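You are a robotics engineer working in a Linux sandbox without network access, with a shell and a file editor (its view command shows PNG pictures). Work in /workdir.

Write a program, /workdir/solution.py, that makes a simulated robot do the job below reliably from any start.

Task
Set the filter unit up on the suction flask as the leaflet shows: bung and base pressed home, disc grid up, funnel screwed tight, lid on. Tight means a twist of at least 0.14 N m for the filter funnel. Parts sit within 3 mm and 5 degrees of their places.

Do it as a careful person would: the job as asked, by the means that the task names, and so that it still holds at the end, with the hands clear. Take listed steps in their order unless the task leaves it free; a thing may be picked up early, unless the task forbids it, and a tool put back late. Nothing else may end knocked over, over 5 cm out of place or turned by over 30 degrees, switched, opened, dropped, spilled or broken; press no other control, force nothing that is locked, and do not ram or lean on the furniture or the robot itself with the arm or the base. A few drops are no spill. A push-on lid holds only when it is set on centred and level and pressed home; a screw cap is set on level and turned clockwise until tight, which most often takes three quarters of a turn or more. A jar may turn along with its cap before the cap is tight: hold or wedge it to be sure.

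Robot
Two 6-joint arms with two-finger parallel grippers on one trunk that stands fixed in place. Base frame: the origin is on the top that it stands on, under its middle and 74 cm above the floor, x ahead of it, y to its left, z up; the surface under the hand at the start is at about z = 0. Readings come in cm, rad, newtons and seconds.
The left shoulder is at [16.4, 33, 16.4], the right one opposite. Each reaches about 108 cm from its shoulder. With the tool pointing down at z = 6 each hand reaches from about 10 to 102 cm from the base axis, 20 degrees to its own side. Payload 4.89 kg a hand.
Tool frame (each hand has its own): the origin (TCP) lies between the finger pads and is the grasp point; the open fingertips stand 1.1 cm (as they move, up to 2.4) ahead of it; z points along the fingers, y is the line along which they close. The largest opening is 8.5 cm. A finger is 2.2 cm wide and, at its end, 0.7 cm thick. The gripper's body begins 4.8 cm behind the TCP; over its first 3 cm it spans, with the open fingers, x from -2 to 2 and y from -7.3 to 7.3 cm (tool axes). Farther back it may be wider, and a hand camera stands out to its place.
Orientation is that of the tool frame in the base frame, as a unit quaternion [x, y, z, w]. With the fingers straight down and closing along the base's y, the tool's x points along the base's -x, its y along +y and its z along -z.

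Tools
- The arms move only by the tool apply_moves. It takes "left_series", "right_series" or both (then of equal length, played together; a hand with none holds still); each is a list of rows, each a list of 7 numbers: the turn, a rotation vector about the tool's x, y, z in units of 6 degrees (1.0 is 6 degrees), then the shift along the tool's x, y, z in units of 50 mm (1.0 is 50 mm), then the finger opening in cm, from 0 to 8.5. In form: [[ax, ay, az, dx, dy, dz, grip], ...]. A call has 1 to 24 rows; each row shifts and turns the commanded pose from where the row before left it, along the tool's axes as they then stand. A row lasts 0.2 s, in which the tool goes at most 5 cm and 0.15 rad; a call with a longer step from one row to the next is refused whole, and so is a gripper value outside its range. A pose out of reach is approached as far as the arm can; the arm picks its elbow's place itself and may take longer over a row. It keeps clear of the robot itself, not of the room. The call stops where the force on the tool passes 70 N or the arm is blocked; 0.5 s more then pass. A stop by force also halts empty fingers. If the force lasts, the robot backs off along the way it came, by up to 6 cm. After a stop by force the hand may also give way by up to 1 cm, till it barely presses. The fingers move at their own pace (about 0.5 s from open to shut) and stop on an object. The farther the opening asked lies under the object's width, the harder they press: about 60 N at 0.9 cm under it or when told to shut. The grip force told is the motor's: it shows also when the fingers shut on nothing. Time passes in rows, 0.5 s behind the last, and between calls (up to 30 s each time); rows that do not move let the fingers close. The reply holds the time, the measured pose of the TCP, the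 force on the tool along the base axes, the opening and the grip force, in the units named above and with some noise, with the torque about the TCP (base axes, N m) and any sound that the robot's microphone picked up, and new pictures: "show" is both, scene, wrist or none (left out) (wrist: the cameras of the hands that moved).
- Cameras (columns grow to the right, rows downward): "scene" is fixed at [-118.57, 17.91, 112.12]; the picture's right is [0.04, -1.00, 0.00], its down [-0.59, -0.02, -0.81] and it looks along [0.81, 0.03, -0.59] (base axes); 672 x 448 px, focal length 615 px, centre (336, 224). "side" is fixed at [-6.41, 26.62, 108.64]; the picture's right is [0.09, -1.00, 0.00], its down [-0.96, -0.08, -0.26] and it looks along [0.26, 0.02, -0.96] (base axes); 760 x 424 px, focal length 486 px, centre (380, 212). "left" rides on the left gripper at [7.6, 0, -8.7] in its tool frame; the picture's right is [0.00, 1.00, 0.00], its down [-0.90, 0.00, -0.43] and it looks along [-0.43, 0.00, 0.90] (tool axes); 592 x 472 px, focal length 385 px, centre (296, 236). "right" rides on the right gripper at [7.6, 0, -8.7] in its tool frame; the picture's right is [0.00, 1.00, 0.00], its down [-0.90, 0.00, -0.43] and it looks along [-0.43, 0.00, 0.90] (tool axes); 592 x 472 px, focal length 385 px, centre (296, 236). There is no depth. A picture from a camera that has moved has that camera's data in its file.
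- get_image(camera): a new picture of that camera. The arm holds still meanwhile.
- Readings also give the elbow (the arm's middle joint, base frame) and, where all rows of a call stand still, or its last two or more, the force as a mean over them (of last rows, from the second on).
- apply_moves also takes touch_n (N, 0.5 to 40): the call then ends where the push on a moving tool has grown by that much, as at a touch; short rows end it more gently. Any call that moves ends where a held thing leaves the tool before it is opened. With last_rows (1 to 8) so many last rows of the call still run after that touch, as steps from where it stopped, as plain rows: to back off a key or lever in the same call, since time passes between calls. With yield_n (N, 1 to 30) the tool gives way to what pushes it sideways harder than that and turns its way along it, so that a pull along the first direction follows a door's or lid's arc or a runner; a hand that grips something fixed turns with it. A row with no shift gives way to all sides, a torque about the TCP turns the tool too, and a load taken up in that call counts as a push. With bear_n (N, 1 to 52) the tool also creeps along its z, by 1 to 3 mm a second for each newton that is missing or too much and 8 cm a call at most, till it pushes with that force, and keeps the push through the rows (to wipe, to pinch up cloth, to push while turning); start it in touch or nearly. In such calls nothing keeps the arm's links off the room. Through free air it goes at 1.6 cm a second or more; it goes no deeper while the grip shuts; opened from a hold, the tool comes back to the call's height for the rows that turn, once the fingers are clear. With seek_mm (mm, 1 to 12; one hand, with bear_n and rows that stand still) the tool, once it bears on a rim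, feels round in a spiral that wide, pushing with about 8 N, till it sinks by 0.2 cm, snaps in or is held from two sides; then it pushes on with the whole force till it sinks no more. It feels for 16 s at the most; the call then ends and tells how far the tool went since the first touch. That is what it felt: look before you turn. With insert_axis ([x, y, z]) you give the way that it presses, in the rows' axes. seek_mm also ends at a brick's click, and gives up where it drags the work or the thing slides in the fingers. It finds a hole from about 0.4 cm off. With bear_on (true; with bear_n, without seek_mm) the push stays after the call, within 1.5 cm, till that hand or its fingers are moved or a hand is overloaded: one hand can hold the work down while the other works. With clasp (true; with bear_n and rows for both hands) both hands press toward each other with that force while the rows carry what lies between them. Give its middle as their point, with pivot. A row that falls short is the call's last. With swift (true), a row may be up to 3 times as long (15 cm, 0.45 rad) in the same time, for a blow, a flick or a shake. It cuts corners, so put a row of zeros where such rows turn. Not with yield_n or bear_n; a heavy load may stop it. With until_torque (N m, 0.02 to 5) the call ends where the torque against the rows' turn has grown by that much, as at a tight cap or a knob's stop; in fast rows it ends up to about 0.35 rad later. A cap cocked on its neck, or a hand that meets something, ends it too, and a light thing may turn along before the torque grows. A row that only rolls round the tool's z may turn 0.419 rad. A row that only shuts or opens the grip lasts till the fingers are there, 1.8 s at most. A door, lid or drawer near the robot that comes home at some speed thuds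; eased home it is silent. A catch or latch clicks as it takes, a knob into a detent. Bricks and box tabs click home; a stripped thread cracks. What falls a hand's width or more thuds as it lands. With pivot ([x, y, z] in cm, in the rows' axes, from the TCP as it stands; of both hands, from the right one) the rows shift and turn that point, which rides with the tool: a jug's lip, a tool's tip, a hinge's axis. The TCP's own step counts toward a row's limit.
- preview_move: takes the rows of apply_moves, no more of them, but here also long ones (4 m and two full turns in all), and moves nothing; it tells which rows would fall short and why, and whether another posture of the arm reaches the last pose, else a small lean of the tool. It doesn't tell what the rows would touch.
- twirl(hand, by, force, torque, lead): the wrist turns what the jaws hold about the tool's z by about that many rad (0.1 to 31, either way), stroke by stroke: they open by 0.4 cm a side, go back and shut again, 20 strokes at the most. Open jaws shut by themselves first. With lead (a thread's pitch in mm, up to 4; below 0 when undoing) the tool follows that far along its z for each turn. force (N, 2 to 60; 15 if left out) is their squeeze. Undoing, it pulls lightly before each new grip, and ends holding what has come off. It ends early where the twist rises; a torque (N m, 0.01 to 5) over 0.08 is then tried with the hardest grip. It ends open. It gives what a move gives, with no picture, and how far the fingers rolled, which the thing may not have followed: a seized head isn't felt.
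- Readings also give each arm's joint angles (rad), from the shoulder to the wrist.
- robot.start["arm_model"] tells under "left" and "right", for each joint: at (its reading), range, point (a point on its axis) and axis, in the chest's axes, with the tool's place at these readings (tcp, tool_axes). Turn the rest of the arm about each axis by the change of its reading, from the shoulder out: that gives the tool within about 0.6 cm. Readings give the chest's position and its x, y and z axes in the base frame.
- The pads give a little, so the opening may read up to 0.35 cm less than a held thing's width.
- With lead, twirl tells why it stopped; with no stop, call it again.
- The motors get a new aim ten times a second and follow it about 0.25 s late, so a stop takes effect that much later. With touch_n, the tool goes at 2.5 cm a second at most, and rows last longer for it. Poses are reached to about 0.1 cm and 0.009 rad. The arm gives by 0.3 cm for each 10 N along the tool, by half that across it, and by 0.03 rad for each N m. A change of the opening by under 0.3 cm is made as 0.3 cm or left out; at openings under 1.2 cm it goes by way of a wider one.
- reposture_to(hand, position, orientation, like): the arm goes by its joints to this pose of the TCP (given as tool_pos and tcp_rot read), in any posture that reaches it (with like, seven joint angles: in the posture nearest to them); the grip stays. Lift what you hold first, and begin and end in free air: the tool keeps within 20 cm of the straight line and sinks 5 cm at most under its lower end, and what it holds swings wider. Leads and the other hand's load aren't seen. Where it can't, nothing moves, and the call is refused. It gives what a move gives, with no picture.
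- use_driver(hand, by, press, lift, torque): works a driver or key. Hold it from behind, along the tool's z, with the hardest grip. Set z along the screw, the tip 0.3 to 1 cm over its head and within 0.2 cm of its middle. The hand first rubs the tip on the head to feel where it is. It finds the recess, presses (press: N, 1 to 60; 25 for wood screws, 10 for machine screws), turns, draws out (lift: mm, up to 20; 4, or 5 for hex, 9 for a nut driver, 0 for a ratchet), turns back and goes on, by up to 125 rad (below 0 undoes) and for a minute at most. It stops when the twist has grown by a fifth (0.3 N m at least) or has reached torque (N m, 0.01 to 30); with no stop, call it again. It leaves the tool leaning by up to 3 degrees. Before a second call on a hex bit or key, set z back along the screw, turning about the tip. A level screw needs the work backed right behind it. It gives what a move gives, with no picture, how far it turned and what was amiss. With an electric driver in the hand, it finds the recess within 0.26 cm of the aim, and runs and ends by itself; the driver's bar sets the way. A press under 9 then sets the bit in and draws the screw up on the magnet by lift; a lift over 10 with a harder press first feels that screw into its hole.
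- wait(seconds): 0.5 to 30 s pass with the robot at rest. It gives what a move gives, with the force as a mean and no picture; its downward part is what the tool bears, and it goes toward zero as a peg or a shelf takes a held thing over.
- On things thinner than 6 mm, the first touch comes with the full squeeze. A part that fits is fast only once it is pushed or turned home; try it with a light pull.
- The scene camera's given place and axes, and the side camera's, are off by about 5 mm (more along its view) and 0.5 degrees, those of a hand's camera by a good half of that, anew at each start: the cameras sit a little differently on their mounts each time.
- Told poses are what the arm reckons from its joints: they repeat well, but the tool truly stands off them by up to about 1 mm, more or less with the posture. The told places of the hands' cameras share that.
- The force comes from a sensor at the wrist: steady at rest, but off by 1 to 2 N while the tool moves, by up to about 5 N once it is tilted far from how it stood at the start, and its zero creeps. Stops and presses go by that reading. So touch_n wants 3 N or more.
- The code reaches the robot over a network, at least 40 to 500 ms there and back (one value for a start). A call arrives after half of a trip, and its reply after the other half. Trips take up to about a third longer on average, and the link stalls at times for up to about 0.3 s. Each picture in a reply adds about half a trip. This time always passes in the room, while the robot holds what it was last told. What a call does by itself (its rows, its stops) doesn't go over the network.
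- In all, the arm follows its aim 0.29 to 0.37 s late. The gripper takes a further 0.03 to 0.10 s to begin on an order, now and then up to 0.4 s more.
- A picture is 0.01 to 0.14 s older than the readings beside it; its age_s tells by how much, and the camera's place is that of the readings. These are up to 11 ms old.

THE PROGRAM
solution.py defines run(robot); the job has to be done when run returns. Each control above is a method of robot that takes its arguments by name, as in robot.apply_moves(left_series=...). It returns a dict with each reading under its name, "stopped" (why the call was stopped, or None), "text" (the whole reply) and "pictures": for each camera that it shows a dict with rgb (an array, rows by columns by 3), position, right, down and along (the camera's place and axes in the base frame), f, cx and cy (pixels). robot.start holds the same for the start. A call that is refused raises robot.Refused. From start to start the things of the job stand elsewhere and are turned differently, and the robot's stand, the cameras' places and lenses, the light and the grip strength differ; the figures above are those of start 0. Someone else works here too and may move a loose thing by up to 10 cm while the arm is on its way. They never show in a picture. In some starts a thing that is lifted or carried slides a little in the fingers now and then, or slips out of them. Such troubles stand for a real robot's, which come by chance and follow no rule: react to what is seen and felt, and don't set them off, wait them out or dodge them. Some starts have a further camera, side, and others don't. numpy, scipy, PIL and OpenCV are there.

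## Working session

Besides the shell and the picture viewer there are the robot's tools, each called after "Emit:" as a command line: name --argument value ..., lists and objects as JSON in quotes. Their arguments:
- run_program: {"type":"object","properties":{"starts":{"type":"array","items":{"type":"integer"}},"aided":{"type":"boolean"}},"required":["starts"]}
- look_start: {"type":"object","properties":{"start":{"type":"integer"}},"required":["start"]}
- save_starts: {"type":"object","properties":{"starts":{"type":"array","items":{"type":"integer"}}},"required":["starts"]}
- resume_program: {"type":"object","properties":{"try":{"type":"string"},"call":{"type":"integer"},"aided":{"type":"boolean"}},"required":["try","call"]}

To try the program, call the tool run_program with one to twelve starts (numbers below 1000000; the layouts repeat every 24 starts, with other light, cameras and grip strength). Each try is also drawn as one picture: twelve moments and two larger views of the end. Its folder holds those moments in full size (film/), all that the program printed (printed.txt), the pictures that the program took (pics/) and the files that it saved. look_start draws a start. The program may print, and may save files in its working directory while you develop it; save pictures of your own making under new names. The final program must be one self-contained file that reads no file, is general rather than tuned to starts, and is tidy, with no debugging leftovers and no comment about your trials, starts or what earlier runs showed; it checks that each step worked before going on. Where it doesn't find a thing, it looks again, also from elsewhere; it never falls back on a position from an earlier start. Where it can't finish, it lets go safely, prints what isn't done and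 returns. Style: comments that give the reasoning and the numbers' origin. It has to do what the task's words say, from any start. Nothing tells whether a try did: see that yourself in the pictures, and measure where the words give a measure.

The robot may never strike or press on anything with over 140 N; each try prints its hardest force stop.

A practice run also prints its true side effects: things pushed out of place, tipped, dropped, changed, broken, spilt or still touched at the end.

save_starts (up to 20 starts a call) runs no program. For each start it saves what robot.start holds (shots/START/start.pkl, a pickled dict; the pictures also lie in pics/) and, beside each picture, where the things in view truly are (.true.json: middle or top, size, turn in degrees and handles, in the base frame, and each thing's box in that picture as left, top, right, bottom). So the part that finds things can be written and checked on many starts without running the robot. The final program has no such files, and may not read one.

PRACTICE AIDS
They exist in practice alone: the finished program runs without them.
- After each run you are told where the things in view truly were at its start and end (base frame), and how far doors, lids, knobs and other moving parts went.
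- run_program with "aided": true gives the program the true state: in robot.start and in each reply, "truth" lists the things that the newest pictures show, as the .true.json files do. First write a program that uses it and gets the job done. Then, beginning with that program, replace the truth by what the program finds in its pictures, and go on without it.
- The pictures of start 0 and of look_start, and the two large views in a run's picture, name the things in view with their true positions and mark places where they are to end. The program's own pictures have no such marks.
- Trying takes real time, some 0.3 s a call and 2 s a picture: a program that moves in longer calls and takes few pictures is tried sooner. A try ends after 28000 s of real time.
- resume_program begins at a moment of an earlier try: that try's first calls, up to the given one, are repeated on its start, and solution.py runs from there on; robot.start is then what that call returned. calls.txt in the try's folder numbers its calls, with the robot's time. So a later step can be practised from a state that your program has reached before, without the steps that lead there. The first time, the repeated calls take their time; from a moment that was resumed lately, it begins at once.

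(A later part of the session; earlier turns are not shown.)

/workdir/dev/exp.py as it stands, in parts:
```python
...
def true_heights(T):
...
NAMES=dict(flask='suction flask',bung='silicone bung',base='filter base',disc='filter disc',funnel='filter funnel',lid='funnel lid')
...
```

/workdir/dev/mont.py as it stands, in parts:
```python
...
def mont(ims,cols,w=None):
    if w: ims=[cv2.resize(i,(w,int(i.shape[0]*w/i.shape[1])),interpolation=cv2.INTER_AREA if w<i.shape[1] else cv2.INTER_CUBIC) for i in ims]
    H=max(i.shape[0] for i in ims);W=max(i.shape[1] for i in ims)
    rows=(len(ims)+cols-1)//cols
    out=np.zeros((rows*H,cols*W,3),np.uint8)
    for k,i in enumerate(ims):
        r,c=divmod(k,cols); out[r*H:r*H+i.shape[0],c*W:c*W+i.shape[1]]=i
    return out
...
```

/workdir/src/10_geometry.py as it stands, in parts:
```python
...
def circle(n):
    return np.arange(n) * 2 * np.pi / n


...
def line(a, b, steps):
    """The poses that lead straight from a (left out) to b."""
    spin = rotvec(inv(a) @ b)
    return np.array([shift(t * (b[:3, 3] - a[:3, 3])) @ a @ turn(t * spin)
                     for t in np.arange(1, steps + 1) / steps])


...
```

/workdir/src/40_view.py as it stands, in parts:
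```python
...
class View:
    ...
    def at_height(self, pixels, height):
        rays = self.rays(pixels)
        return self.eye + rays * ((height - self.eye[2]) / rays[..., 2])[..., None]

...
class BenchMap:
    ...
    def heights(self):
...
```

```bash
cd /workdir && cat src/10_geometry.py src/20_arm.py src/30_plan.py
```

```text
import copy
import itertools

import cv2
import numpy as np
from scipy import ndimage
from scipy.optimize import least_squares
from scipy.spatial.transform import Rotation

# ---------------------------------------------------------------------------
# Geometry. Lengths are in cm, angles in rad, poses are 4 x 4 matrices.
# ---------------------------------------------------------------------------

X, Y, Z = np.eye(3)
HANDS = ("left", "right")
OTHER = {"left": "right", "right": "left"}
DEG = np.pi / 180


class Setback(Exception):
    """A step did not work out; it may be tried again from a fresh look."""


def norm(v):
    return np.sqrt(np.sum(np.square(v), axis=-1))


def unit(v):
    return v / np.maximum(norm(v), 1e-9)[..., None]


def angle(a, b):
    return np.arccos(np.clip(np.sum(unit(a) * unit(b), axis=-1), -1, 1))


def flat(v):
    return v * np.array([1.0, 1.0, 0.0])


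def heading(a):
    return np.array([np.cos(a), np.sin(a), 0.0])


def circle(n):
    return np.arange(n) * 2 * np.pi / n


def shift(v):
    pose = np.eye(4)
    pose[:3, 3] = v
    return pose


def turn(rotvec):
    pose = np.eye(4)
    pose[:3, :3] = cv2.Rodrigues(np.asarray(rotvec, float))[0]
    return pose


def rotvec(pose):
    return Rotation.from_matrix(pose[..., :3, :3]).as_rotvec()


def inv(pose):
    return np.linalg.inv(pose)


def apply(pose, points):
    return points @ pose[:3, :3].T + pose[:3, 3]


def frame(origin, z, x=None):
    """The pose at origin with that z axis, and its x axis as near to x as can be."""
    z = unit(np.asarray(z, float))
    if x is None:
        x = Z if abs(z[2]) < 0.95 else X
    y = unit(np.cross(z, x))
    pose = shift(origin)
    pose[:3, :3] = np.c_[np.cross(y, z), y, z]
    return pose


def line(a, b, steps):
    """The poses that lead straight from a (left out) to b."""
    spin = rotvec(inv(a) @ b)
    return np.array([shift(t * (b[:3, 3] - a[:3, 3])) @ a @ turn(t * spin)
                     for t in np.arange(1, steps + 1) / steps])


def cylinder(a, b, radius):
    """An obstacle: middle, axis, half length, radius."""
    a, b = np.asarray(a, float), np.asarray(b, float)
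    return np.r_[(a + b) / 2, unit(b - a), norm(b - a) / 2, radius]


def distance_to_cylinders(points, cylinders):
    """Signed distance from each point to the nearest of the cylinders."""
    cylinders = np.asarray(cylinders, np.float32)
    middle, axis = cylinders[:, :3], cylinders[:, 3:6]
    p = points.reshape(-1, 3).T.astype(np.float32)
    along = axis @ p - np.sum(middle * axis, 1)[:, None]
    square = np.sum(p * p, 0) - 2 * middle @ p + np.sum(middle * middle, 1)[:, None]
    out = np.sqrt(np.maximum(square - along * along, 0)) - cylinders[:, 7:8]
    end = np.abs(along) - cylinders[:, 6:7]
    gap = np.where((out > 0) & (end > 0), np.sqrt(out * out + end * end), np.maximum(out, end))
    return gap.min(0).reshape(points.shape[:-1])
# ---------------------------------------------------------------------------
# The arms. Link lengths and joint ranges are those of robot.start["arm_model"].
# The formulas are the right arm's; the left arm is its mirror image.
# ---------------------------------------------------------------------------

SHOULDER = np.array([6.0, -42.0, 16.4])     # where the first two joint axes meet
UPPER_ARM, FOREARM, WRIST_LINK, TOOL_LINK = 42.5, 39.2, 10.0, 24.2
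UPPER_SIDE, FORE_SIDE, WRIST_SIDE = 13.8, 0.7, 13.4     # offsets along the shoulder axis
JOINT_LOW = np.array([-2.967, -1.658, 0.035, -1.152, -2.967, -3.054])
JOINT_HIGH = np.array([2.967, 1.955, 2.862, 4.765, 2.967, 3.054])
# Plans keep off the joints' ends, and off the stretched elbow and wrist,
# where a small step of the tool needs a large one of the joints.
PLAN_LOW = np.maximum(JOINT_LOW + 0.05, [-9, -9, 0.3, -9, 0.25, -9])
PLAN_HIGH = JOINT_HIGH - [0.05, 0.05, 0.04, 0.05, 0.1, 0.05]
MIRROR = {"right": np.array([1.0, 1.0, 1.0, 1.0]), "left": np.array([1.0, -1.0, 1.0, 1.0])}
# About how many cm the arm's outline moves for one rad of each joint.
LEVER = np.array([70.0, 70.0, 55.0, 30.0, 27.0, 12.0])
WIDE_OPEN = 8.5

# The robot's fixed members, as its cameras show them: the mast's foot, plate
# and leaning pole, and each arm's foot and column.
MAST = [cylinder([0, 0, 0], [0, 0, 9], 5.8),
        cylinder([4, 0, 8], [4, 0, 11], 4.5),
        cylinder([-3, 0, 8], [-3, 0, 11], 4.2),
        cylinder([-8, 0, 8], [-8, 0, 12], 4.4),
        cylinder([0, 0, 10], [-30, 0, 130], 3.4)]
COLUMN = {hand: [cylinder([6, y, 0], [6, y, 4], 7.6),
                 cylinder([6, y, 4], [6, y, 8], 7.0),
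                 cylinder([6, y, 8], [6, y, 23.3], 6.1)]
          for hand, y in (("left", 42), ("right", -42))}


def mirrored(hand, poses):
    return poses * MIRROR[hand][:, None] * MIRROR[hand]


def shoulder_of(hand):
    return SHOULDER * MIRROR[hand][:3]


def links(hand, joints):
    """For each row of joints: the shoulder's place and the links' directions.

    In order: shoulder, shoulder axis, upper arm, across the upper arm,
    forearm, wrist link, and the tool's x, y and z. Any point of the arm is a
    weighted sum of these nine vectors.
    """
    q = np.atleast_2d(joints)[:, :, None]
    out = np.cos(q[:, 0]) * X + np.sin(q[:, 0]) * Y
    side = np.cos(q[:, 0]) * Y - np.sin(q[:, 0]) * X

    def leaning(a):
        return np.sin(a) * out + np.cos(a) * Z

    pitch = q[:, 1] + q[:, 2] - q[:, 3]
    wrist, down = leaning(pitch + np.pi / 2), leaning(pitch + np.pi)
    z = down * np.sin(q[:, 4]) + side * np.cos(q[:, 4])
    across = down * np.cos(q[:, 4]) - side * np.sin(q[:, 4])
    x = -wrist * np.cos(q[:, 5]) - across * np.sin(q[:, 5])
    y = (wrist * np.sin(q[:, 5]) - across * np.cos(q[:, 5])) * MIRROR[hand][1]
    return np.stack([SHOULDER + 0 * out, side, leaning(q[:, 1]), leaning(q[:, 1] + np.pi / 2),
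                     leaning(q[:, 1] + q[:, 2]), wrist, x, y, z], 1) * MIRROR[hand][:3]


def on_tool(x, y, z):
    """The weights for links() of a point of the tool frame."""
    return [1, WRIST_SIDE, UPPER_ARM, 0, FOREARM, WRIST_LINK, x, y, TOOL_LINK + z]


def tool_poses(hand, joints):
    vectors = links(hand, joints)
    poses = np.tile(np.eye(4), (len(vectors), 1, 1))
    poses[:, :3, :3] = vectors[:, 6:].transpose(0, 2, 1)
    poses[:, :3, 3] = np.array(on_tool(0, 0, 0)) @ vectors
    return poses


def joints_for(hand, poses):
    """Joints for the tool poses, with the elbow up and the wrist unflipped; NaN out of reach."""
    shape = np.shape(poses)[:-2]
    poses = mirrored(hand, np.reshape(poses, (-1, 4, 4)))
    x, z = poses[:, :3, 0], poses[:, :3, 2]
    centre = poses[:, :3, 3] - TOOL_LINK * z - SHOULDER
    with np.errstate(invalid="ignore", divide="ignore"):
        pan = np.arctan2(centre[:, 1], centre[:, 0]) - np.arcsin(WRIST_SIDE / norm(centre[:, :2]))
        out = np.c_[np.cos(pan), np.sin(pan), 0 * pan]
        side = np.cross(Z, out)
        wrist = unit(np.cross(z, side))
        end = centre - WRIST_LINK * wrist
        far, high = np.sum(end * out, 1), end[:, 2]
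        elbow = np.arccos((far ** 2 + high ** 2 - UPPER_ARM ** 2 - FOREARM ** 2)
                          / (2 * UPPER_ARM * FOREARM))
        lift = np.arctan2(far, high) - np.arctan2(FOREARM * np.sin(elbow),
                                                  UPPER_ARM + FOREARM * np.cos(elbow))
        pitch = np.arctan2(-wrist[:, 2], np.sum(wrist * out, 1))
        nod = (lift + elbow - pitch - JOINT_LOW[3]) % (2 * np.pi) + JOINT_LOW[3]
        roll = np.arctan2(-np.sum(x * np.cross(z, wrist), 1), -np.sum(x * wrist, 1))
        q = np.c_[pan, lift, elbow, nod, angle(z, side), roll]
        q[~np.all((q >= PLAN_LOW) & (q <= PLAN_HIGH), 1)] = np.nan
    return q.reshape(shape + (6,))


def fingertip(opening):
    """How far the tips stand ahead of the TCP: 1.1 cm open, 2.4 shut, on links of 5.7 cm."""
    return np.sqrt(5.7 ** 2 - (opening / 2 - 0.55) ** 2) - 3.24


def arm_balls():
    """Balls that cover the links, as the cameras show them: weights for links(), and radius."""
    balls = [[1, s, 0, 0, 0, 0, 0, 0, 0, 6.2] for s in (5, 8, 11, 14)]
    balls += [[1, 18.6, 3.8 * np.cos(a), 3.8 * np.sin(a), 0, 0, 0, 0, 0, 2.7] for a in circle(8)]
    balls += [[1, UPPER_SIDE, u, 0, 0, 0, 0, 0, 0, 5.0 if 10 < u < 33 else 6.1]
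              for u in np.linspace(0, UPPER_ARM, 11)[1:-1]]
    balls += [[1, s, UPPER_ARM, 0, 0, 0, 0, 0, 0, r]
              for s, r in ((15.5, 7), (11, 6.3), (7, 6.3), (2.5, 6))]
    balls += [[1, FORE_SIDE, UPPER_ARM, 0, f, 0, 0, 0, 0, 5.2 if f < 9 else 4.4]
              for f in np.linspace(0, FOREARM, 11)[1:-1]]
    first_of_wrist = len(balls)
    balls += [[1, s, UPPER_ARM, 0, FOREARM, 0, 0, 0, 0, 4.5] for s in (-1.8, 2, 6, 10)]
    balls += [[1, WRIST_SIDE, UPPER_ARM, 0, FOREARM, w, 0, 0, 0, 4.5] for w in (-2, 2, 6)]
    balls += [on_tool(0, 0, z) + [4.3] for z in (-26, -23, -19.5, -16, -12.5)]
    return np.array(balls), first_of_wrist


ARM_BALLS, FIRST_OF_WRIST = arm_balls()
# The hand camera, its bracket, and the box on the gripper's other side.
CAMERA_BALLS = np.array([[8.2, 0, -9.9, 2.3], [5, 0, -11.5, 1.6],
                         [-4.5, 0, -9.5, 2.2], [-4.5, 0, -11, 2.2]])


def gripper_balls(opening):
    """Balls (x, y, z, radius) in the tool frame that cover the palm, knuckles and fingers."""
    half, tip = opening / 2, fingertip(opening)
    balls = [[0, 0, -7.4, 2.7]]
    for s in (-1, 1):
        balls += [[0, s * 2.8, -8.3, 2.4],
                  [0, s * (5.3 + 0.2 * half), -6.2 - 0.5 * half, 2.1],
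                  [0, s * (3.7 + 0.6 * half), tip - 6.8, 2.1]]
        for x in (-1, 1):
            balls += [[0.9 * x, s * (half + 2.2), tip - 4.8, 1.3],
                      [0.9 * x, s * (half + 0.8), tip - 4.5, 1.1],
                      [0.85 * x, s * (half + 0.33), tip - 0.3, 0.38]]
            balls += [[0.5 * x, s * (half + 0.7), tip - back, 0.75] for back in (1.2, 2.2, 3.2)]
    return np.array(balls)


def robot_balls(hand, joints, on_the_tool):
    """Centres (rows of joints, balls, 3) and radii of the arm's balls and of those on its tool."""
    riding = np.tile(on_tool(0, 0, 0) + [0], (len(on_the_tool), 1))
    riding[:, 6:] += on_the_tool
    balls = np.vstack([ARM_BALLS, riding])
    return balls[:, :9] @ links(hand, joints), balls[:, 9]


def arm_cylinders(hand, joints):
    """An arm at rest, as an obstacle to the other one: its links with 1 cm to spare."""
    shoulder, side, upper, _, fore, wrist, x, _, z = links(hand, joints)[0]
    elbow = shoulder + UPPER_ARM * upper
    end = elbow + FOREARM * fore
    knee = end + WRIST_SIDE * side
    tcp = knee + WRIST_LINK * wrist + TOOL_LINK * z
    return [cylinder(shoulder, shoulder + 21.8 * side, 7.2),
            cylinder(shoulder + UPPER_SIDE * side, elbow + UPPER_SIDE * side, 6.6),
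            cylinder(elbow - 5 * side, elbow + 22 * side, 7.2),
            cylinder(elbow + FORE_SIDE * side, end + FORE_SIDE * side, 5.6),
            cylinder(end - 7 * side, knee, 5.2),
            cylinder(knee - 7 * wrist, knee + WRIST_LINK * wrist, 5.2),
            cylinder(tcp - 31 * z, tcp - 8 * z, 5.2),
            cylinder(tcp - 10 * z - 7 * x, tcp - 10 * z + 11 * x, 3.4),
            cylinder(tcp - 5 * z - 3 * x, tcp - 5 * z + 3 * x, 9.0)]
# ---------------------------------------------------------------------------
# Keeping clear of the room, and finding ways through it.
# ---------------------------------------------------------------------------

GRID_LOW = np.array([-50.0, -125.0, 0.0])   # the map has 1 cm cells and covers both arms' reach
GRID_SIZE = np.array([175, 250, 50])


def cells(points):
    """The map's indices of points, given with two coordinates or with three."""
    n = points.shape[-1]
    index = np.clip(np.rint(points - GRID_LOW[:n]).astype(int), 0, GRID_SIZE[:n] - 1)
    return tuple(np.moveaxis(index, -1, 0))


def distance_field(heights):
    """The distance of every cell from what a height map holds."""
    solid = (np.arange(GRID_SIZE[2]) <= heights[:, :, None]) & (heights[:, :, None] > 0)
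    if not solid.any():
        return np.full(GRID_SIZE, 99.0, np.float32)
    field = ndimage.distance_transform_edt(~solid).astype(np.float32)
    field[:, :, -1] = 99.0      # points above the map are looked up in its top layer
    return field


class Space:
    """Where one arm may be, with a given finger opening and load, while the other stands still."""

    def __init__(self, hand, other_joints, obstacles, field, opening, load=()):
        self.hand, self.field = hand, field
        self.obstacles = np.array(MAST + COLUMN[OTHER[hand]] + obstacles
                                  + arm_cylinders(OTHER[hand], other_joints))
        gripper = gripper_balls(opening)
        self.on_the_tool = np.vstack([gripper, CAMERA_BALLS, np.reshape(load, (-1, 4))])
        radii = np.r_[ARM_BALLS[:, -1], self.on_the_tool[:, -1]]
        # Fingertips must come close to things; the big links have no need to.
        self.keep_off = radii + np.minimum(0.7, 0.18 * radii)
        # The controller won't bring a link within about 2 cm of the robot itself.
        self.keep_off_self = radii + np.repeat(
            [2.4, 2.0, 0.4], [len(ARM_BALLS), len(gripper), len(self.on_the_tool) - len(gripper)])

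    def gaps(self, joints):
        """The centres of the balls, and what room each has beyond its safety margin."""
        centres = robot_balls(self.hand, joints, self.on_the_tool)[0]
        gap = np.minimum(centres[..., 2], distance_to_cylinders(centres, self.obstacles))
        # The map is good to about one cell.
        gap = np.minimum(gap, self.field[cells(centres)] - 0.8) - self.keep_off
        # The wrist and the hand can also meet the arm that carries them.
        shoulder, side, upper, _, fore = links(self.hand, joints).transpose(1, 0, 2)[:5]
        elbow = shoulder + UPPER_ARM * upper + FORE_SIDE * side
        wrist, hand = slice(FIRST_OF_WRIST, None), slice(len(ARM_BALLS), None)
        own = np.full_like(gap, 99.0)
        own[:, wrist] = distance_to_cylinders(centres[:, wrist], COLUMN[self.hand])
        for which, start, axis, length, radius in (
                (wrist, shoulder, side, 16.5, 6.6),
                (wrist, shoulder + UPPER_SIDE * side, upper, UPPER_ARM, 5.6),
                (hand, elbow, fore, FOREARM, 4.4),
                (hand, elbow + FOREARM * fore - 2 * side, side, 15.0, 3.8)):
            offset = centres[:, which] - start[:, None]
            along = np.clip(offset @ axis[:, :, None], 0, length)
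            own[:, which] = np.minimum(own[:, which], norm(offset - along * axis[:, None]) - radius)
        return centres, np.minimum(gap, own - self.keep_off_self)

    def clearance(self, joints):
        """The least room left, for joints of any leading shape; -9 where they are NaN."""
        rows = np.reshape(joints, (-1, 6))
        result = np.full(len(rows), -9.0)
        valid = np.flatnonzero(~np.isnan(rows[:, 0]))
        for k in range(0, len(valid), 100):
            result[valid[k:k + 100]] = self.gaps(rows[valid[k:k + 100]])[1].min(1)
        return result.reshape(np.shape(joints)[:-1])

    def rate(self, sequences):
        """Joints and least clearance of each run of tool poses; -9 where it can't be followed."""
        joints = joints_for(self.hand, np.asarray(sequences))
        # A step of more than 2 rad means that a joint would have to pass its end.
        whole = ~np.isnan(joints).any((1, 2)) & ~(np.abs(np.diff(joints, axis=1)) > 2).any((1, 2))
        room = np.full(len(joints), -9.0)
        room[whole] = self.clearance(joints[whole]).min(1, initial=99.0)
        return joints, room


def between(a, b, spacing):
    """Joints from a (left out) to b, the arm's outline moving by about spacing cm a step."""
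    steps = int(norm((b - a) * LEVER) / spacing) + 1
    return a + np.outer(np.arange(1, steps + 1) / steps, b - a)


class Route:
    """A search for a way between two postures, as corners with straight joint moves between."""

    def __init__(self, space, start, goal, berth):
        self.space, self.start, self.goal, self.berth = space, start, goal, berth
        self.ends, self.end_gaps = space.gaps(np.array([start, goal]))
        self.random = np.random.default_rng(0)

    def allowed(self, joints):
        """Each ball keeps the whole berth, except near where it begins and ends."""
        centres, gaps = self.space.gaps(joints)
        away = norm(centres[:, None] - self.ends)
        need = np.minimum(self.berth, np.min(self.end_gaps - 0.1 + 0.2 * away, axis=1))
        return bool(np.all(gaps >= need))

    def free(self, a, b):
        steps = between(a, b, 1.5)
        return self.allowed(steps[::-6]) and self.allowed(steps)

    def drawn_back(self, joints, back, up):
        pose = tool_poses(self.space.hand, joints)[0]
        return joints_for(self.space.hand, shift(up * Z) @ pose @ shift(-back * Z))

    def over_the_top(self):
        """Straight, or else up, across and down, as low as will do."""
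        if self.free(self.start, self.goal):
            return [self.start, self.goal]
        exits = []
        for end in (self.start, self.goal):
            options = [(back + up, self.drawn_back(end, back, up))
                       for back, up in ((0, 4), (5, 0), (0, 9), (5, 9), (0, 16), (0, 24), (0, 34))]
            exits.append([(0, end)] + [(cost, q) for cost, q in options
                                       if not np.isnan(q[0]) and self.free(end, q)])
        for (_, a), (_, b) in sorted(itertools.product(*exits), key=lambda p: p[0][0] + p[1][0]):
            if self.free(a, b):
                return [self.start, a, b, self.goal]
        return None

    def sample(self):
        if self.random.random() < 0.25:
            return self.random.uniform(PLAN_LOW, PLAN_HIGH)
        middle = self.start + self.random.random(6) * (self.goal - self.start)
        return np.clip(middle + self.random.normal(0, 0.5, 6), PLAN_LOW, PLAN_HIGH)

    def grow(self, tree, target):
        """Extends a tree toward target as far as is free. Gives the node where it got to."""
        nodes, parents = tree
        last = int(np.argmin(norm((np.array(nodes) - target) * LEVER)))
        for step in between(nodes[last], target, 10.0):
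            if not self.allowed(between(nodes[last], step, 1.5)):
                break
            nodes.append(step)
            parents.append(last)
            last = len(nodes) - 1
        return last

    def by_trees(self, rounds):
        """Two random trees, grown toward each other (RRT-Connect)."""
        trees = [([self.start], [-1]), ([self.goal], [-1])]
        for k in range(rounds):
            first, second = k % 2, 1 - k % 2
            tips = {first: self.grow(trees[first], self.sample())}
            meeting = trees[first][0][tips[first]]
            tips[second] = self.grow(trees[second], meeting)
            if np.allclose(trees[second][0][tips[second]], meeting):
                halves = [[], []]
                for side, node in tips.items():
                    while node >= 0:
                        halves[side].append(trees[side][0][node])
                        node = trees[side][1][node]
                return halves[0][::-1] + halves[1][1:]
        return None

    def shortened(self, corners):
        kept, at = [corners[0]], 0
        while at < len(corners) - 1:
            at = next(k for k in range(len(corners) - 1, at, -1)
                      if k == at + 1 or self.free(corners[at], corners[k]))
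            kept.append(corners[at])
        return kept

    def find(self, rounds):
        corners = self.over_the_top()
        if corners is None:
            corners = self.by_trees(rounds)
            if corners is None:
                return None
            # Cutting from either end in turn takes most of the random detours out.
            for _ in range(2):
                corners = self.shortened(corners)[::-1]
                corners = [corners[0]] + [q for a, b in zip(corners, corners[1:])
                                          for q in between(a, b, 12.0)]
        return self.shortened(corners)


def find_route(space, start, goal):
    """A way with a berth of 2.5 cm, or failing that of 1 cm; None if there is neither."""
    return Route(space, start, goal, 2.5).find(250) or Route(space, start, goal, 1.0).find(700)
```

```bash
cd /workdir && cat src/40_view.py src/60_rig.py src/70_survey.py
```

```text
# ---------------------------------------------------------------------------
# Pictures, and the map of the bench that is made from them.
# ---------------------------------------------------------------------------

# A hand camera in its tool frame, as the robot's description gives it.
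CAMERA = frame([7.6, 0, -8.7], [-0.4316, 0, 0.902], Y)


class View:
    """A picture with its camera, and the robot's own balls, which hide a part of it."""

    def __init__(self, name, picture, balls):
        self.name, self.balls = name, balls
        self.rgb = np.ascontiguousarray(picture["rgb"], np.uint8)
        self.shape = self.rgb.shape[:2]
        self.told = frame(picture["position"], picture["along"], picture["right"])
        self.pose = self.told       # until the error of the camera's mount is known
        self.focal = float(picture["f"])
        self.centre = np.array([picture["cx"], picture["cy"]]) - 0.5    # pixels count from 0

    @property
    def eye(self):
        return self.pose[:3, 3]

    @property
    def tool(self):
        """Where the tool was that carries the camera."""
        return self.told @ inv(CAMERA)

    def project(self, points):
        local = (points - self.eye) @ self.pose[:3, :3]
        return self.centre + self.focal * local[..., :2] / np.maximum(local[..., 2:], 1e-3)

    def rays(self, pixels):
        local = (np.asarray(pixels) - self.centre) / self.focal
        return local @ self.pose[:3, :2].T + self.pose[:3, 2]

    def at_height(self, pixels, height):
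        rays = self.rays(pixels)
        return self.eye + rays * ((height - self.eye[2]) / rays[..., 2])[..., None]

    def homography(self, height):
        """From x and y on a level plane to pixels."""
        lens = np.diag([self.focal, self.focal, 1.0])
        lens[:2, 2] = self.centre
        return lens @ self.pose[:3, :3].T @ np.c_[X, Y, height * Z - self.eye]

    def inside(self, pixels, border=3):
        return np.all((pixels >= border) & (pixels <= np.array(self.shape[::-1]) - 1 - border), -1)

    def shows(self, points, border=3):
        """Which points lie in the picture with no part of the robot before them."""
        return self.inside(self.project(points), border) & ~behind_balls(self.eye, points, self.balls)

    def robot_mask(self):
        mask = np.zeros(self.shape, np.uint8)
        ring = np.array([heading(a) for a in circle(16)])
        for ball in self.balls:
            if (ball[:3] - self.eye) @ self.pose[:3, 2] > ball[3]:
                rim = apply(frame(ball[:3], ball[:3] - self.eye), 1.1 * ball[3] * ring)
                cv2.fillPoly(mask, [np.clip(self.project(rim), -9999, 9999).astype(np.int32)], 1)
        return cv2.dilate(mask, np.ones((9, 9), np.uint8)) > 0

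    def grey(self):
        return self.rgb.astype(np.float32).mean(2)


def behind_balls(eye, points, balls):
    rays, offsets = unit(points - eye), balls[:, :3] - eye
    along = rays @ offsets.T
    chord = balls[:, 3] ** 2 - norm(offsets) ** 2 + along ** 2
    return np.any((chord > 0) & (along > 0) & (along < norm(points - eye)[:, None]), 1)


def sample(image, pixels):
    """The image's values at pixels given as (rows, columns, 2)."""
    return cv2.remap(image, pixels.astype(np.float32), None, cv2.INTER_LINEAR,
                     borderMode=cv2.BORDER_REPLICATE)


def stereo_points(views):
    """Points on edges and print, from pictures taken a few cm apart.

    The others are laid over the first by way of level planes, from the floor
    up; a pixel takes the height at which they agree, if that height is unique.
    """
    def detail(view):
        grey = np.log(view.grey() + 12)
        return cv2.GaussianBlur(grey, (0, 0), 0.9) - cv2.GaussianBlur(grey, (0, 0), 2.5)

    def local(image):
        return cv2.blur(image, (7, 7))

    first = views[0]
    own, size = detail(first), first.shape[::-1]
    energy = local(own * own)
    noise = np.percentile(energy, 30)
    top = first.eye[2]
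    heights = top - 1 / np.linspace(1 / (top + 85), 1 / (top - 33), 110)
    others = [(view, detail(view) * ~view.robot_mask()) for view in views[1:]]
    cost = np.zeros((len(heights),) + own[::2, ::2].shape, np.float32)
    for k, height in enumerate(heights):
        for view, image in others:
            warp = view.homography(height) @ inv(first.homography(height))
            laid = cv2.warpPerspective(image, warp, size,
                                       flags=cv2.INTER_LINEAR | cv2.WARP_INVERSE_MAP)
            mismatch = local((own - laid) ** 2) / (energy + local(laid * laid) + noise)
            cost[k] += mismatch[::2, ::2] / len(others)
    best, least = cost.argmin(0), cost.min(0)
    rival = np.where(np.abs(np.arange(len(heights))[:, None, None] - best) > 4, cost, 9).min(0)
    rows, columns = np.nonzero((least < 0.15) & (rival > 2 * least + 0.12) & (best > 0)
                               & (best < len(heights) - 1)
                               & ((energy > 8 * noise) & ~first.robot_mask())[::2, ::2])
    k = best[rows, columns]
    before, at, after = (cost[k + d, rows, columns] for d in (-1, 0, 1))
    fine = k + 0.5 * (before - after) / (before - 2 * at + after + 1e-6)
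    points = first.at_height(2.0 * np.c_[columns, rows],
                             np.interp(fine, np.arange(len(heights)), heights))
    # Farther off than a metre, the error in depth passes a cell of the map.
    points = points[(points[:, 2] > 1.2) & (norm(points - first.eye) < 100)]
    on_robot = norm(points[:, None] - first.balls[:, :3]) < first.balls[:, 3] + 1.8
    return points[~on_robot.any(1)]


class BenchMap:
    """What stands on the bench, as heights. What no picture has shown counts as occupied."""

    LEVELS = (6.0, 22.0)        # heights at which it is noted whether a cell was seen
    UNSEEN = (14.0, 28.0)       # how high a cell counts if it was not; a leaflet is 26.5 cm
    PLACES = np.dstack(np.indices(GRID_SIZE[:2])) + GRID_LOW[:2]

    def __init__(self):
        self.points = np.zeros((0, 3))
        self.times_seen = np.zeros((2,) + self.PLACES.shape[:2])

    def distance_from(self, point):
        return norm(self.PLACES - point[:2])

    def covered(self, view, hidden, every=1):
        """Which cells a view shows at each level, near enough to measure heights."""
        places = self.PLACES[::every, ::every]
        points = np.array([np.dstack([places, np.full(places.shape[:2], z)]) for z in self.LEVELS])
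        pixels = view.project(points)
        seen = view.inside(pixels, 35) & (norm(points - view.eye) < 85)
        columns, rows = pixels[seen].astype(int).T
        seen[seen] = ~hidden[rows, columns]
        return seen

    def add(self, views):
        self.points = np.vstack([self.points, stereo_points(views)])
        self.times_seen += np.all([self.covered(view, view.robot_mask()) for view in views], 0)

    def forget(self, cylinders):
        """Takes out the points on things that are kept track of by themselves."""
        self.points = self.points[distance_to_cylinders(self.points, cylinders) > 1.5]

    def heights(self):
        count = np.zeros(GRID_SIZE)
        np.add.at(count, cells(self.points), 1)
        # A real edge gives a run of points; a mismatch stands alone.
        solid = (count > 0) & (27 * ndimage.uniform_filter(count, 3) > 7.5)
        heights = np.max(solid * np.arange(GRID_SIZE[2]), 2).astype(float)
        heights = ndimage.grey_closing(heights, 7)      # blank faces between their edges
        # The robot hides the bench round its own feet, where nothing else can stand.
        under_robot = self.distance_from(np.zeros(2)) < 14
        for hand in HANDS:
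            under_robot |= self.distance_from(shoulder_of(hand)) < 27
        for seen, height in zip(self.times_seen, self.UNSEEN):
            unseen = ndimage.binary_opening((seen == 0) & ~under_robot, np.ones((7, 7)))
            heights[unseen] = np.maximum(heights[unseen], height)
        return heights
# ---------------------------------------------------------------------------
# Driving the robot.
# ---------------------------------------------------------------------------

def balls_along(cylinders):
    return np.array([np.r_[c[:3] + t * c[3:6], c[7]] for c in cylinders
                     for t in np.linspace(-c[6], c[6], int(2 * c[6] / c[7]) + 3)[1:-1]])


FIXED_BALLS = balls_along(MAST + COLUMN["left"] + COLUMN["right"])


class Rig:
    """The robot's calls and its latest readings, in terms of poses."""

    def __init__(self, robot):
        self.robot, self.readings = robot, robot.start
        self.grip = {hand: WIDE_OPEN for hand in HANDS}
        self.mount = {}     # for each hand camera, its true pose in the frame of the told one
        self.sounds = []

    def joints(self, hand):
        return np.delete(self.readings[hand + "_joint angles"], 2)      # the third is a dummy

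    def pose(self, hand):
        pose = shift(self.readings[hand + "_tool_pos"])
        pose[:3, :3] = Rotation.from_quat(self.readings[hand + "_tcp_rot"]).as_matrix()
        return pose

    def opening(self, hand):
        return float(np.clip(self.readings[hand + "_opening"], 0, WIDE_OPEN))

    def force(self, hand):
        return np.array(self.readings[hand + "_force"])

    def balls(self):
        """The whole robot as it stands."""
        balls = [FIXED_BALLS]
        for hand in HANDS:
            centres, radii = robot_balls(hand, self.joints(hand), gripper_balls(self.opening(hand)))
            balls.append(np.c_[centres[0], radii])
        return np.vstack(balls)

    def look(self, camera):
        view = View(camera, self.robot.get_image(camera=camera)["pictures"][camera], self.balls())
        view.pose = view.told @ self.mount.get(camera, np.eye(4))
        return view

    def rows(self, hand, steps):
        return [[*map(float, rotvec(step) / (6 * DEG)), *map(float, step[:3, 3] / 5.0),
                 float(self.grip[hand])] for step in steps]

    def send(self, hand, steps, **options):
        """One call, of steps that each begin where the last ends. Gives why it stopped, or None."""
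        self.readings = self.robot.apply_moves(**{hand + "_series": self.rows(hand, steps)}, **options)
        self.sounds += [text for text in self.readings["text"].split("\n") if text.startswith("heard")]
        return self.readings["stopped"]

    def follow(self, hand, poses):
        """Through free air along the poses. A last row at rest lets the arm catch up."""
        poses = [self.pose(hand), *poses, poses[-1]]
        steps = [inv(a) @ b for a, b in zip(poses, poses[1:])]
        for k in range(0, len(steps), 24):
            stopped = self.send(hand, steps[k:k + 24])
            if stopped:
                raise Setback(stopped)
            if norm(self.pose(hand)[:3, 3] - poses[min(k + 24, len(steps))][:3, 3]) > 1.0:
                raise Setback("the arm fell short of its aim")

    def straight(self, hand, goal, stride=2.0):
        change = inv(self.pose(hand)) @ goal
        steps = int(max(norm(change[:3, 3]) / stride, norm(rotvec(change)) / 0.1)) + 1
        self.follow(hand, line(self.pose(hand), goal, steps))

    def along(self, hand, corners):
        """Along a route, coming to rest at each corner so that none is cut."""
        for a, b in zip(corners, corners[1:]):
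            poses = [self.pose(hand)]
            fine = tool_poses(hand, between(a, b, 0.4))
            for pose in fine[:-1]:
                # Rows stay under the limits of 5 cm and 0.15 rad.
                step = inv(poses[-1]) @ pose
                if norm(step[:3, 3]) > 3.8 or np.trace(step) < 2 + 2 * np.cos(0.105):
                    poses.append(pose)
            self.follow(hand, poses[1:] + [fine[-1]])

    def set_grip(self, hand, opening):
        self.grip[hand] = float(np.clip(opening, 0, WIDE_OPEN))
        return self.send(hand, [np.eye(4)] * 2)
# ---------------------------------------------------------------------------
# Looking the bench over.
# ---------------------------------------------------------------------------

LOOKOUT = 72.0      # height of the wrist while surveying: the fingers stay 20 cm above a leaflet


class Survey:
    """Takes the hand cameras to wherever they show the most of what is still to be seen."""

    def __init__(self, rig, bench):
        self.rig, self.bench = rig, bench
        self.views, self.latest = [], {}

    def stations(self, hand, pans):
        """Triples of tool poses, a few cm apart, that need no turn of the first joint between."""
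        stations = []
        for pan, reach, bearing, lean in itertools.product(
                pans, (22, 36, 50, 60), circle(8), (0.05, 0.45)):
            out = heading(pan) * MIRROR[hand][:3]
            side = heading(pan + np.pi / 2) * MIRROR[hand][:3]
            gaze = np.sin(lean) * heading(bearing) - np.cos(lean) * Z
            pose = frame(np.zeros(3), gaze, heading(bearing + np.pi / 2)) @ inv(CAMERA)
            wrist = flat(shoulder_of(hand)) + WRIST_SIDE * side + reach * out + LOOKOUT * Z
            pose[:3, 3] = wrist + TOOL_LINK * pose[:3, 2]
            stations.append([pose, shift(5.5 * out) @ pose, shift(7 * Z - 2 * out) @ pose])
        return np.array(stations)

    def visit_best(self, need, spaces, swing):
        """One more station. Gives False if none is left that would show enough."""
        rig, offers = self.rig, []
        for hand in HANDS:
            now = rig.joints(hand)
            stations = self.stations(hand, np.arange(-1.8, 1.9, 0.45) if swing else [now[0]])
            joints, room = spaces(hand).rate(stations)
            trial = copy.copy(self.latest[hand])
            trial.balls = trial.balls[norm(trial.balls[:, :3] - trial.eye) < 18]
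            fingers = trial.robot_mask()
            for poses, q in zip(stations[room > 1], joints[room > 1]):
                trial.pose = poses[0] @ CAMERA
                gain = 16 * np.sum(self.bench.covered(trial, fingers, 4) * need[:, ::4, ::4])
                if gain > 150 and not any(norm(view.eye - trial.eye) < 10 and angle(
                        view.pose[:3, 2], trial.pose[:3, 2]) < 0.3 for view in self.views):
                    offers.append((gain / (1 + norm((q[0] - now) * LEVER) / 400), hand, q))
        for _, hand, q in sorted(offers, key=lambda offer: -offer[0])[:40]:
            route = Route(spaces(hand), rig.joints(hand), q[0], 2.5)
            if route.free(route.start, route.goal):
                views = []
                for joints in q:
                    rig.along(hand, [rig.joints(hand), joints])
                    views.append(rig.look(hand))
                self.bench.add(views)
                self.views.append(views[0])
                return True
        return False

    def cover(self, wanted, spaces, swing, most):
        """Visits stations until each cell was seen as often as wanted says."""
        for _ in range(most):
            if not self.visit_best(np.clip(wanted - self.bench.times_seen, 0, 2), spaces, swing):
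                return
```

```bash
cd /workdir && cat dev/lib.py dev/exp.py dev/mont.py
```

```text
import glob as _g
for _f in sorted(_g.glob('/workdir/src/*.py')):
    exec(compile(open(_f).read(),_f,'exec'),globals())
# experiment harness that uses the truth
import sys,pickle,time,json,glob
sys.path.insert(0,'/workdir/dev')
from lib import *
np.set_printoptions(precision=2,suppress=True,linewidth=170)
DOWN=frame([0,0,0],-Z,-X)
CAM0=frame([7.6,0,-8.7],[-0.4316,0,0.902],Y)
def true_heights(T):
    H=np.zeros(GRID_SIZE[:2]); gx,gy=np.meshgrid(np.arange(GRID_SIZE[0])+GRID_LOW[0],np.arange(GRID_SIZE[1])+GRID_LOW[1],indexing='ij')
    for n,t in T.items():
        if n in NAMES.values(): continue
        a=t['yaw']*DEG; dx,dy=gx-t['centre'][0],gy-t['centre'][1]; u=dx*np.cos(a)+dy*np.sin(a); v=-dx*np.sin(a)+dy*np.cos(a)
        m=(abs(u)<t['size'][0]/2+.5)&(abs(v)<t['size'][1]/2+.5); h=t['foot_top_z'][1]+0*u
        if 'leaflet' in n: h=np.clip((v+10.5)*26.5/18.5,.5,26.5)
        H[m]=np.maximum(H[m],h[m])
    return H
NAMES=dict(flask='suction flask',bung='silicone bung',base='filter base',disc='filter disc',funnel='filter funnel',lid='funnel lid')
class E:
    def __init__(s,robot,start):
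        s.robot=robot; s.r=robot.start; s.shots=[]
        if 'left_tool_pos' not in s.r: s.r=robot.wait(seconds=0.5)
        s.grip={h:(0 if s.r[h+'_gripper_force']>10 else min(8.5,s.r[h+'_opening'])) for h in HANDS}
        s.T={t['name']:t for t in json.load(open(f'/workdir/shots/{start%24}/pics/000_scene.true.json'))['things']}
        s.field=distance_field(true_heights(s.T)); s.upd(robot.start); s.skip=[]; s.load=np.zeros((0,4))
    def upd(s,r): s.T.update({t['name']:t for t in r.get('truth',[])})
    def c(s,n): return np.array(s.T[NAMES[n]]['centre'])
    def yaw(s,n): return s.T[NAMES[n]]['yaw']*DEG
    def q(s,h): return np.delete(s.r[h+'_joint angles'],2)
    def pose(s,h):
        P=shift(s.r[h+'_tool_pos']); P[:3,:3]=Rotation.from_quat(s.r[h+'_tcp_rot']).as_matrix(); return P
    def space(s,h,skip=()):
        obs=[]
        for k,n in NAMES.items():
            if k in s.skip or k in skip: continue
            t=s.T[n]; ax=heading(t['yaw']*DEG) if t['tilt']>45 else Z
            obs.append(cylinder(t['centre']-ax*t['size'][2]/2,t['centre']+ax*t['size'][2]/2,t['size'][0]/2))
        return Space(h,s.q(OTHER[h]),obs,s.field,min(8.5,max(0,s.r[h+'_opening'])),s.load)
    def rep(s,h,tag):
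        r=s.r; extra=[l for l in r['text'].split('\n') if not l.startswith(('left_','right_','chest','time','left joints','right joints'))]
        print(tag,'t',r['time'],r[h+'_tool_pos'],'F',r[h+'_force'],'M',r[h+'_moment'],'op',r[h+'_opening'],r[h+'_gripper_force'],extra or '')
    def follow(s,h,poses,**kw):
        at=s.pose(h); rows=[]
        for P in poses:
            d=inv(at)@P; rows.append([*map(float,rotvec(d)/(6*DEG)),*map(float,d[:3,3]/5),s.grip[h]]); at=P
        for k in range(0,len(rows),24):
            s.r=s.robot.apply_moves(**{h+'_series':rows[k:k+24]},**kw)
            if s.r['stopped']: return False
        return True
    def go(s,h,P,step=2,tag='go',**kw):
        d=inv(s.pose(h))@P; n=int(max(norm(d[:3,3])/step,norm(rotvec(d))/.14))+1
        ok=s.follow(h,line(s.pose(h),P,n),**kw)
        if tag or not ok: s.rep(h,tag)
    def still(s,h,n=1,grip=None,tag='still',**kw):
        if grip is not None: s.grip[h]=grip
        s.r=s.robot.apply_moves(**{h+'_series':[[0,0,0,0,0,0,s.grip[h]]]*n},**kw)
        if tag: s.rep(h,tag)
    def travel(s,h,P):
        sp=s.space(h); q=joints_for(h,P); c=sp.clearance(q)
        if c<0: print('cannot reach',P[:3,3],c); return False
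        way=find_route(sp,s.q(h),q)
        if way is None: print('no way'); return False
        for a,b in zip(way,way[1:]):
            Ps=tool_poses(h,between(a,b,.5)); keep=[]; last=s.pose(h)
            for k in range(len(Ps)):
                d=inv(last)@Ps[k]
                if norm(d[:3,3])>4 or norm(rotvec(d))>.1 or k==len(Ps)-1: keep.append(Ps[k]); last=Ps[k]
            if not s.follow(h,keep): s.rep(h,'travel stopped'); return False
        if norm(s.pose(h)[:3,3]-P[:3,3])>.5: s.rep(h,'travel short')
        return True
    def pic(s,h,tag=''):
        r=s.robot.get_image(camera=h); s.upd(r)
        s.shots.append(dict(r['pictures'][h],hand=h,tag=tag,truth=dict(s.T),read={k:v for k,v in s.r.items() if k!='pictures'})); pickle.dump(s.shots,open('shots.pkl','wb'))
    def tr(s,*names):
        print('   TRUE',*[(n,t['centre'],t['yaw'],t['tilt'],t['foot_top_z']) for n in names for t in [s.T[NAMES[n]]]])
    def best(s,h,seqs,skip=()):
        q,c=s.space(h,skip).rate(seqs); sc=np.where(c>0,np.minimum(c,3)-.01*norm((np.nan_to_num(q[:,0])-s.q(h))*LEVER),-99); k=int(np.argmax(sc))
        return k if c[k]>0 else None
    def look(s,h,target,dist,el,tag='',azs=circle(24)):
        Ps=[]
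        for az in azs:
            a=np.cos(el*DEG)*heading(az)-np.sin(el*DEG)*Z
            for sg in(1,-1): Ps.append([frame(target-dist*a,a,sg*heading(az+np.pi/2))@inv(CAM0)])
        k=s.best(h,Ps)
        if k is None: print('no view',tag); return
        if s.travel(h,Ps[k][0]): s.pic(h,tag)
def probe(e,h,n,step,fmax=50):
    out=[]
    for k in range(n):
        e.go(h,shift(-step*Z)@e.pose(h),tag=''); r=e.r
        extra=[l for l in r['text'].split('\n') if not l.startswith(('left','right_','chest','time','right joints'))]
        out.append(f"{r[h+'_tool_pos'][2]:.2f}:{r[h+'_force'][2]:.0f}{extra or ''}")
        if r[h+'_force'][2]>fmax: break
    print(' '.join(out))
import sys,cv2,numpy as np
def mont(ims,cols,w=None):
    if w: ims=[cv2.resize(i,(w,int(i.shape[0]*w/i.shape[1])),interpolation=cv2.INTER_AREA if w<i.shape[1] else cv2.INTER_CUBIC) for i in ims]
    H=max(i.shape[0] for i in ims);W=max(i.shape[1] for i in ims)
    rows=(len(ims)+cols-1)//cols
    out=np.zeros((rows*H,cols*W,3),np.uint8)
    for k,i in enumerate(ims):
        r,c=divmod(k,cols); out[r*H:r*H+i.shape[0],c*W:c*W+i.shape[1]]=i
    return out
if __name__=='__main__':
    out,cols,w=sys.argv[1],int(sys.argv[2]),int(sys.argv[3])
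    ims=[]
    for f in sys.argv[4:]:
        i=cv2.imread(f); cv2.putText(i,f[-34:],(4,16),0,0.55,(0,255,255),1); ims.append(i)
    cv2.imwrite(out,mont(ims,cols,w))
```

```bash
cd /workdir && cat > dev/t_map.py <<'E'
import sys; sys.path.insert(0,'/workdir/dev')
from exp import *
import lib, __main__
from mont import mont
def truth(start):
    T={}
    for f in glob.glob(f'/workdir/shots/{start%24}/pics/*.true.json'):
        T.update({t['name']:t for t in json.load(open(f))['things']})
    return T
def load(run): return pickle.load(open(f'/workdir/runs/{run}/survey.pkl','rb'))
def hm(H,T,views=()):
    im=cv2.applyColorMap(np.clip(H*9,0,255).astype(np.uint8),cv2.COLORMAP_TURBO); im[H==0]=255
    im=cv2.resize(im,None,fx=3,fy=3,interpolation=cv2.INTER_NEAREST)
    px=lambda p:(int((p[1]-GRID_LOW[1])*3),int((p[0]-GRID_LOW[0])*3))
    for k,n in NAMES.items():
        if n in T: cv2.circle(im,px(T[n]['centre']),8,(0,0,0),1); cv2.putText(im,k[:2],px(T[n]['centre']),0,.4,(0,0,0))
    for v in views: cv2.drawMarker(im,px(v.eye),(255,0,255),0,8); cv2.line(im,px(v.eye),px(v.at_height(v.centre,0.)),(255,0,255))
    return im
if __name__=='__main__':
    ims=[]
    for run in sys.argv[1:]:
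        S=load(run); T=truth(int(run.split('start')[1]))
        ims+=[hm(S['bench'].heights(),T,S['views'][4::3]),hm(true_heights(T),T)]
    cv2.imwrite('/workdir/v/map.png',mont(ims,2))
    cv2.imwrite('/workdir/v/sv.png',mont([v.rgb[...,::-1] for v in S['views'][:4]+S['views'][4::3]],4,400))
E
python3 dev/t_map.py 016_start8 016_start0
```

```text
(no output)
```

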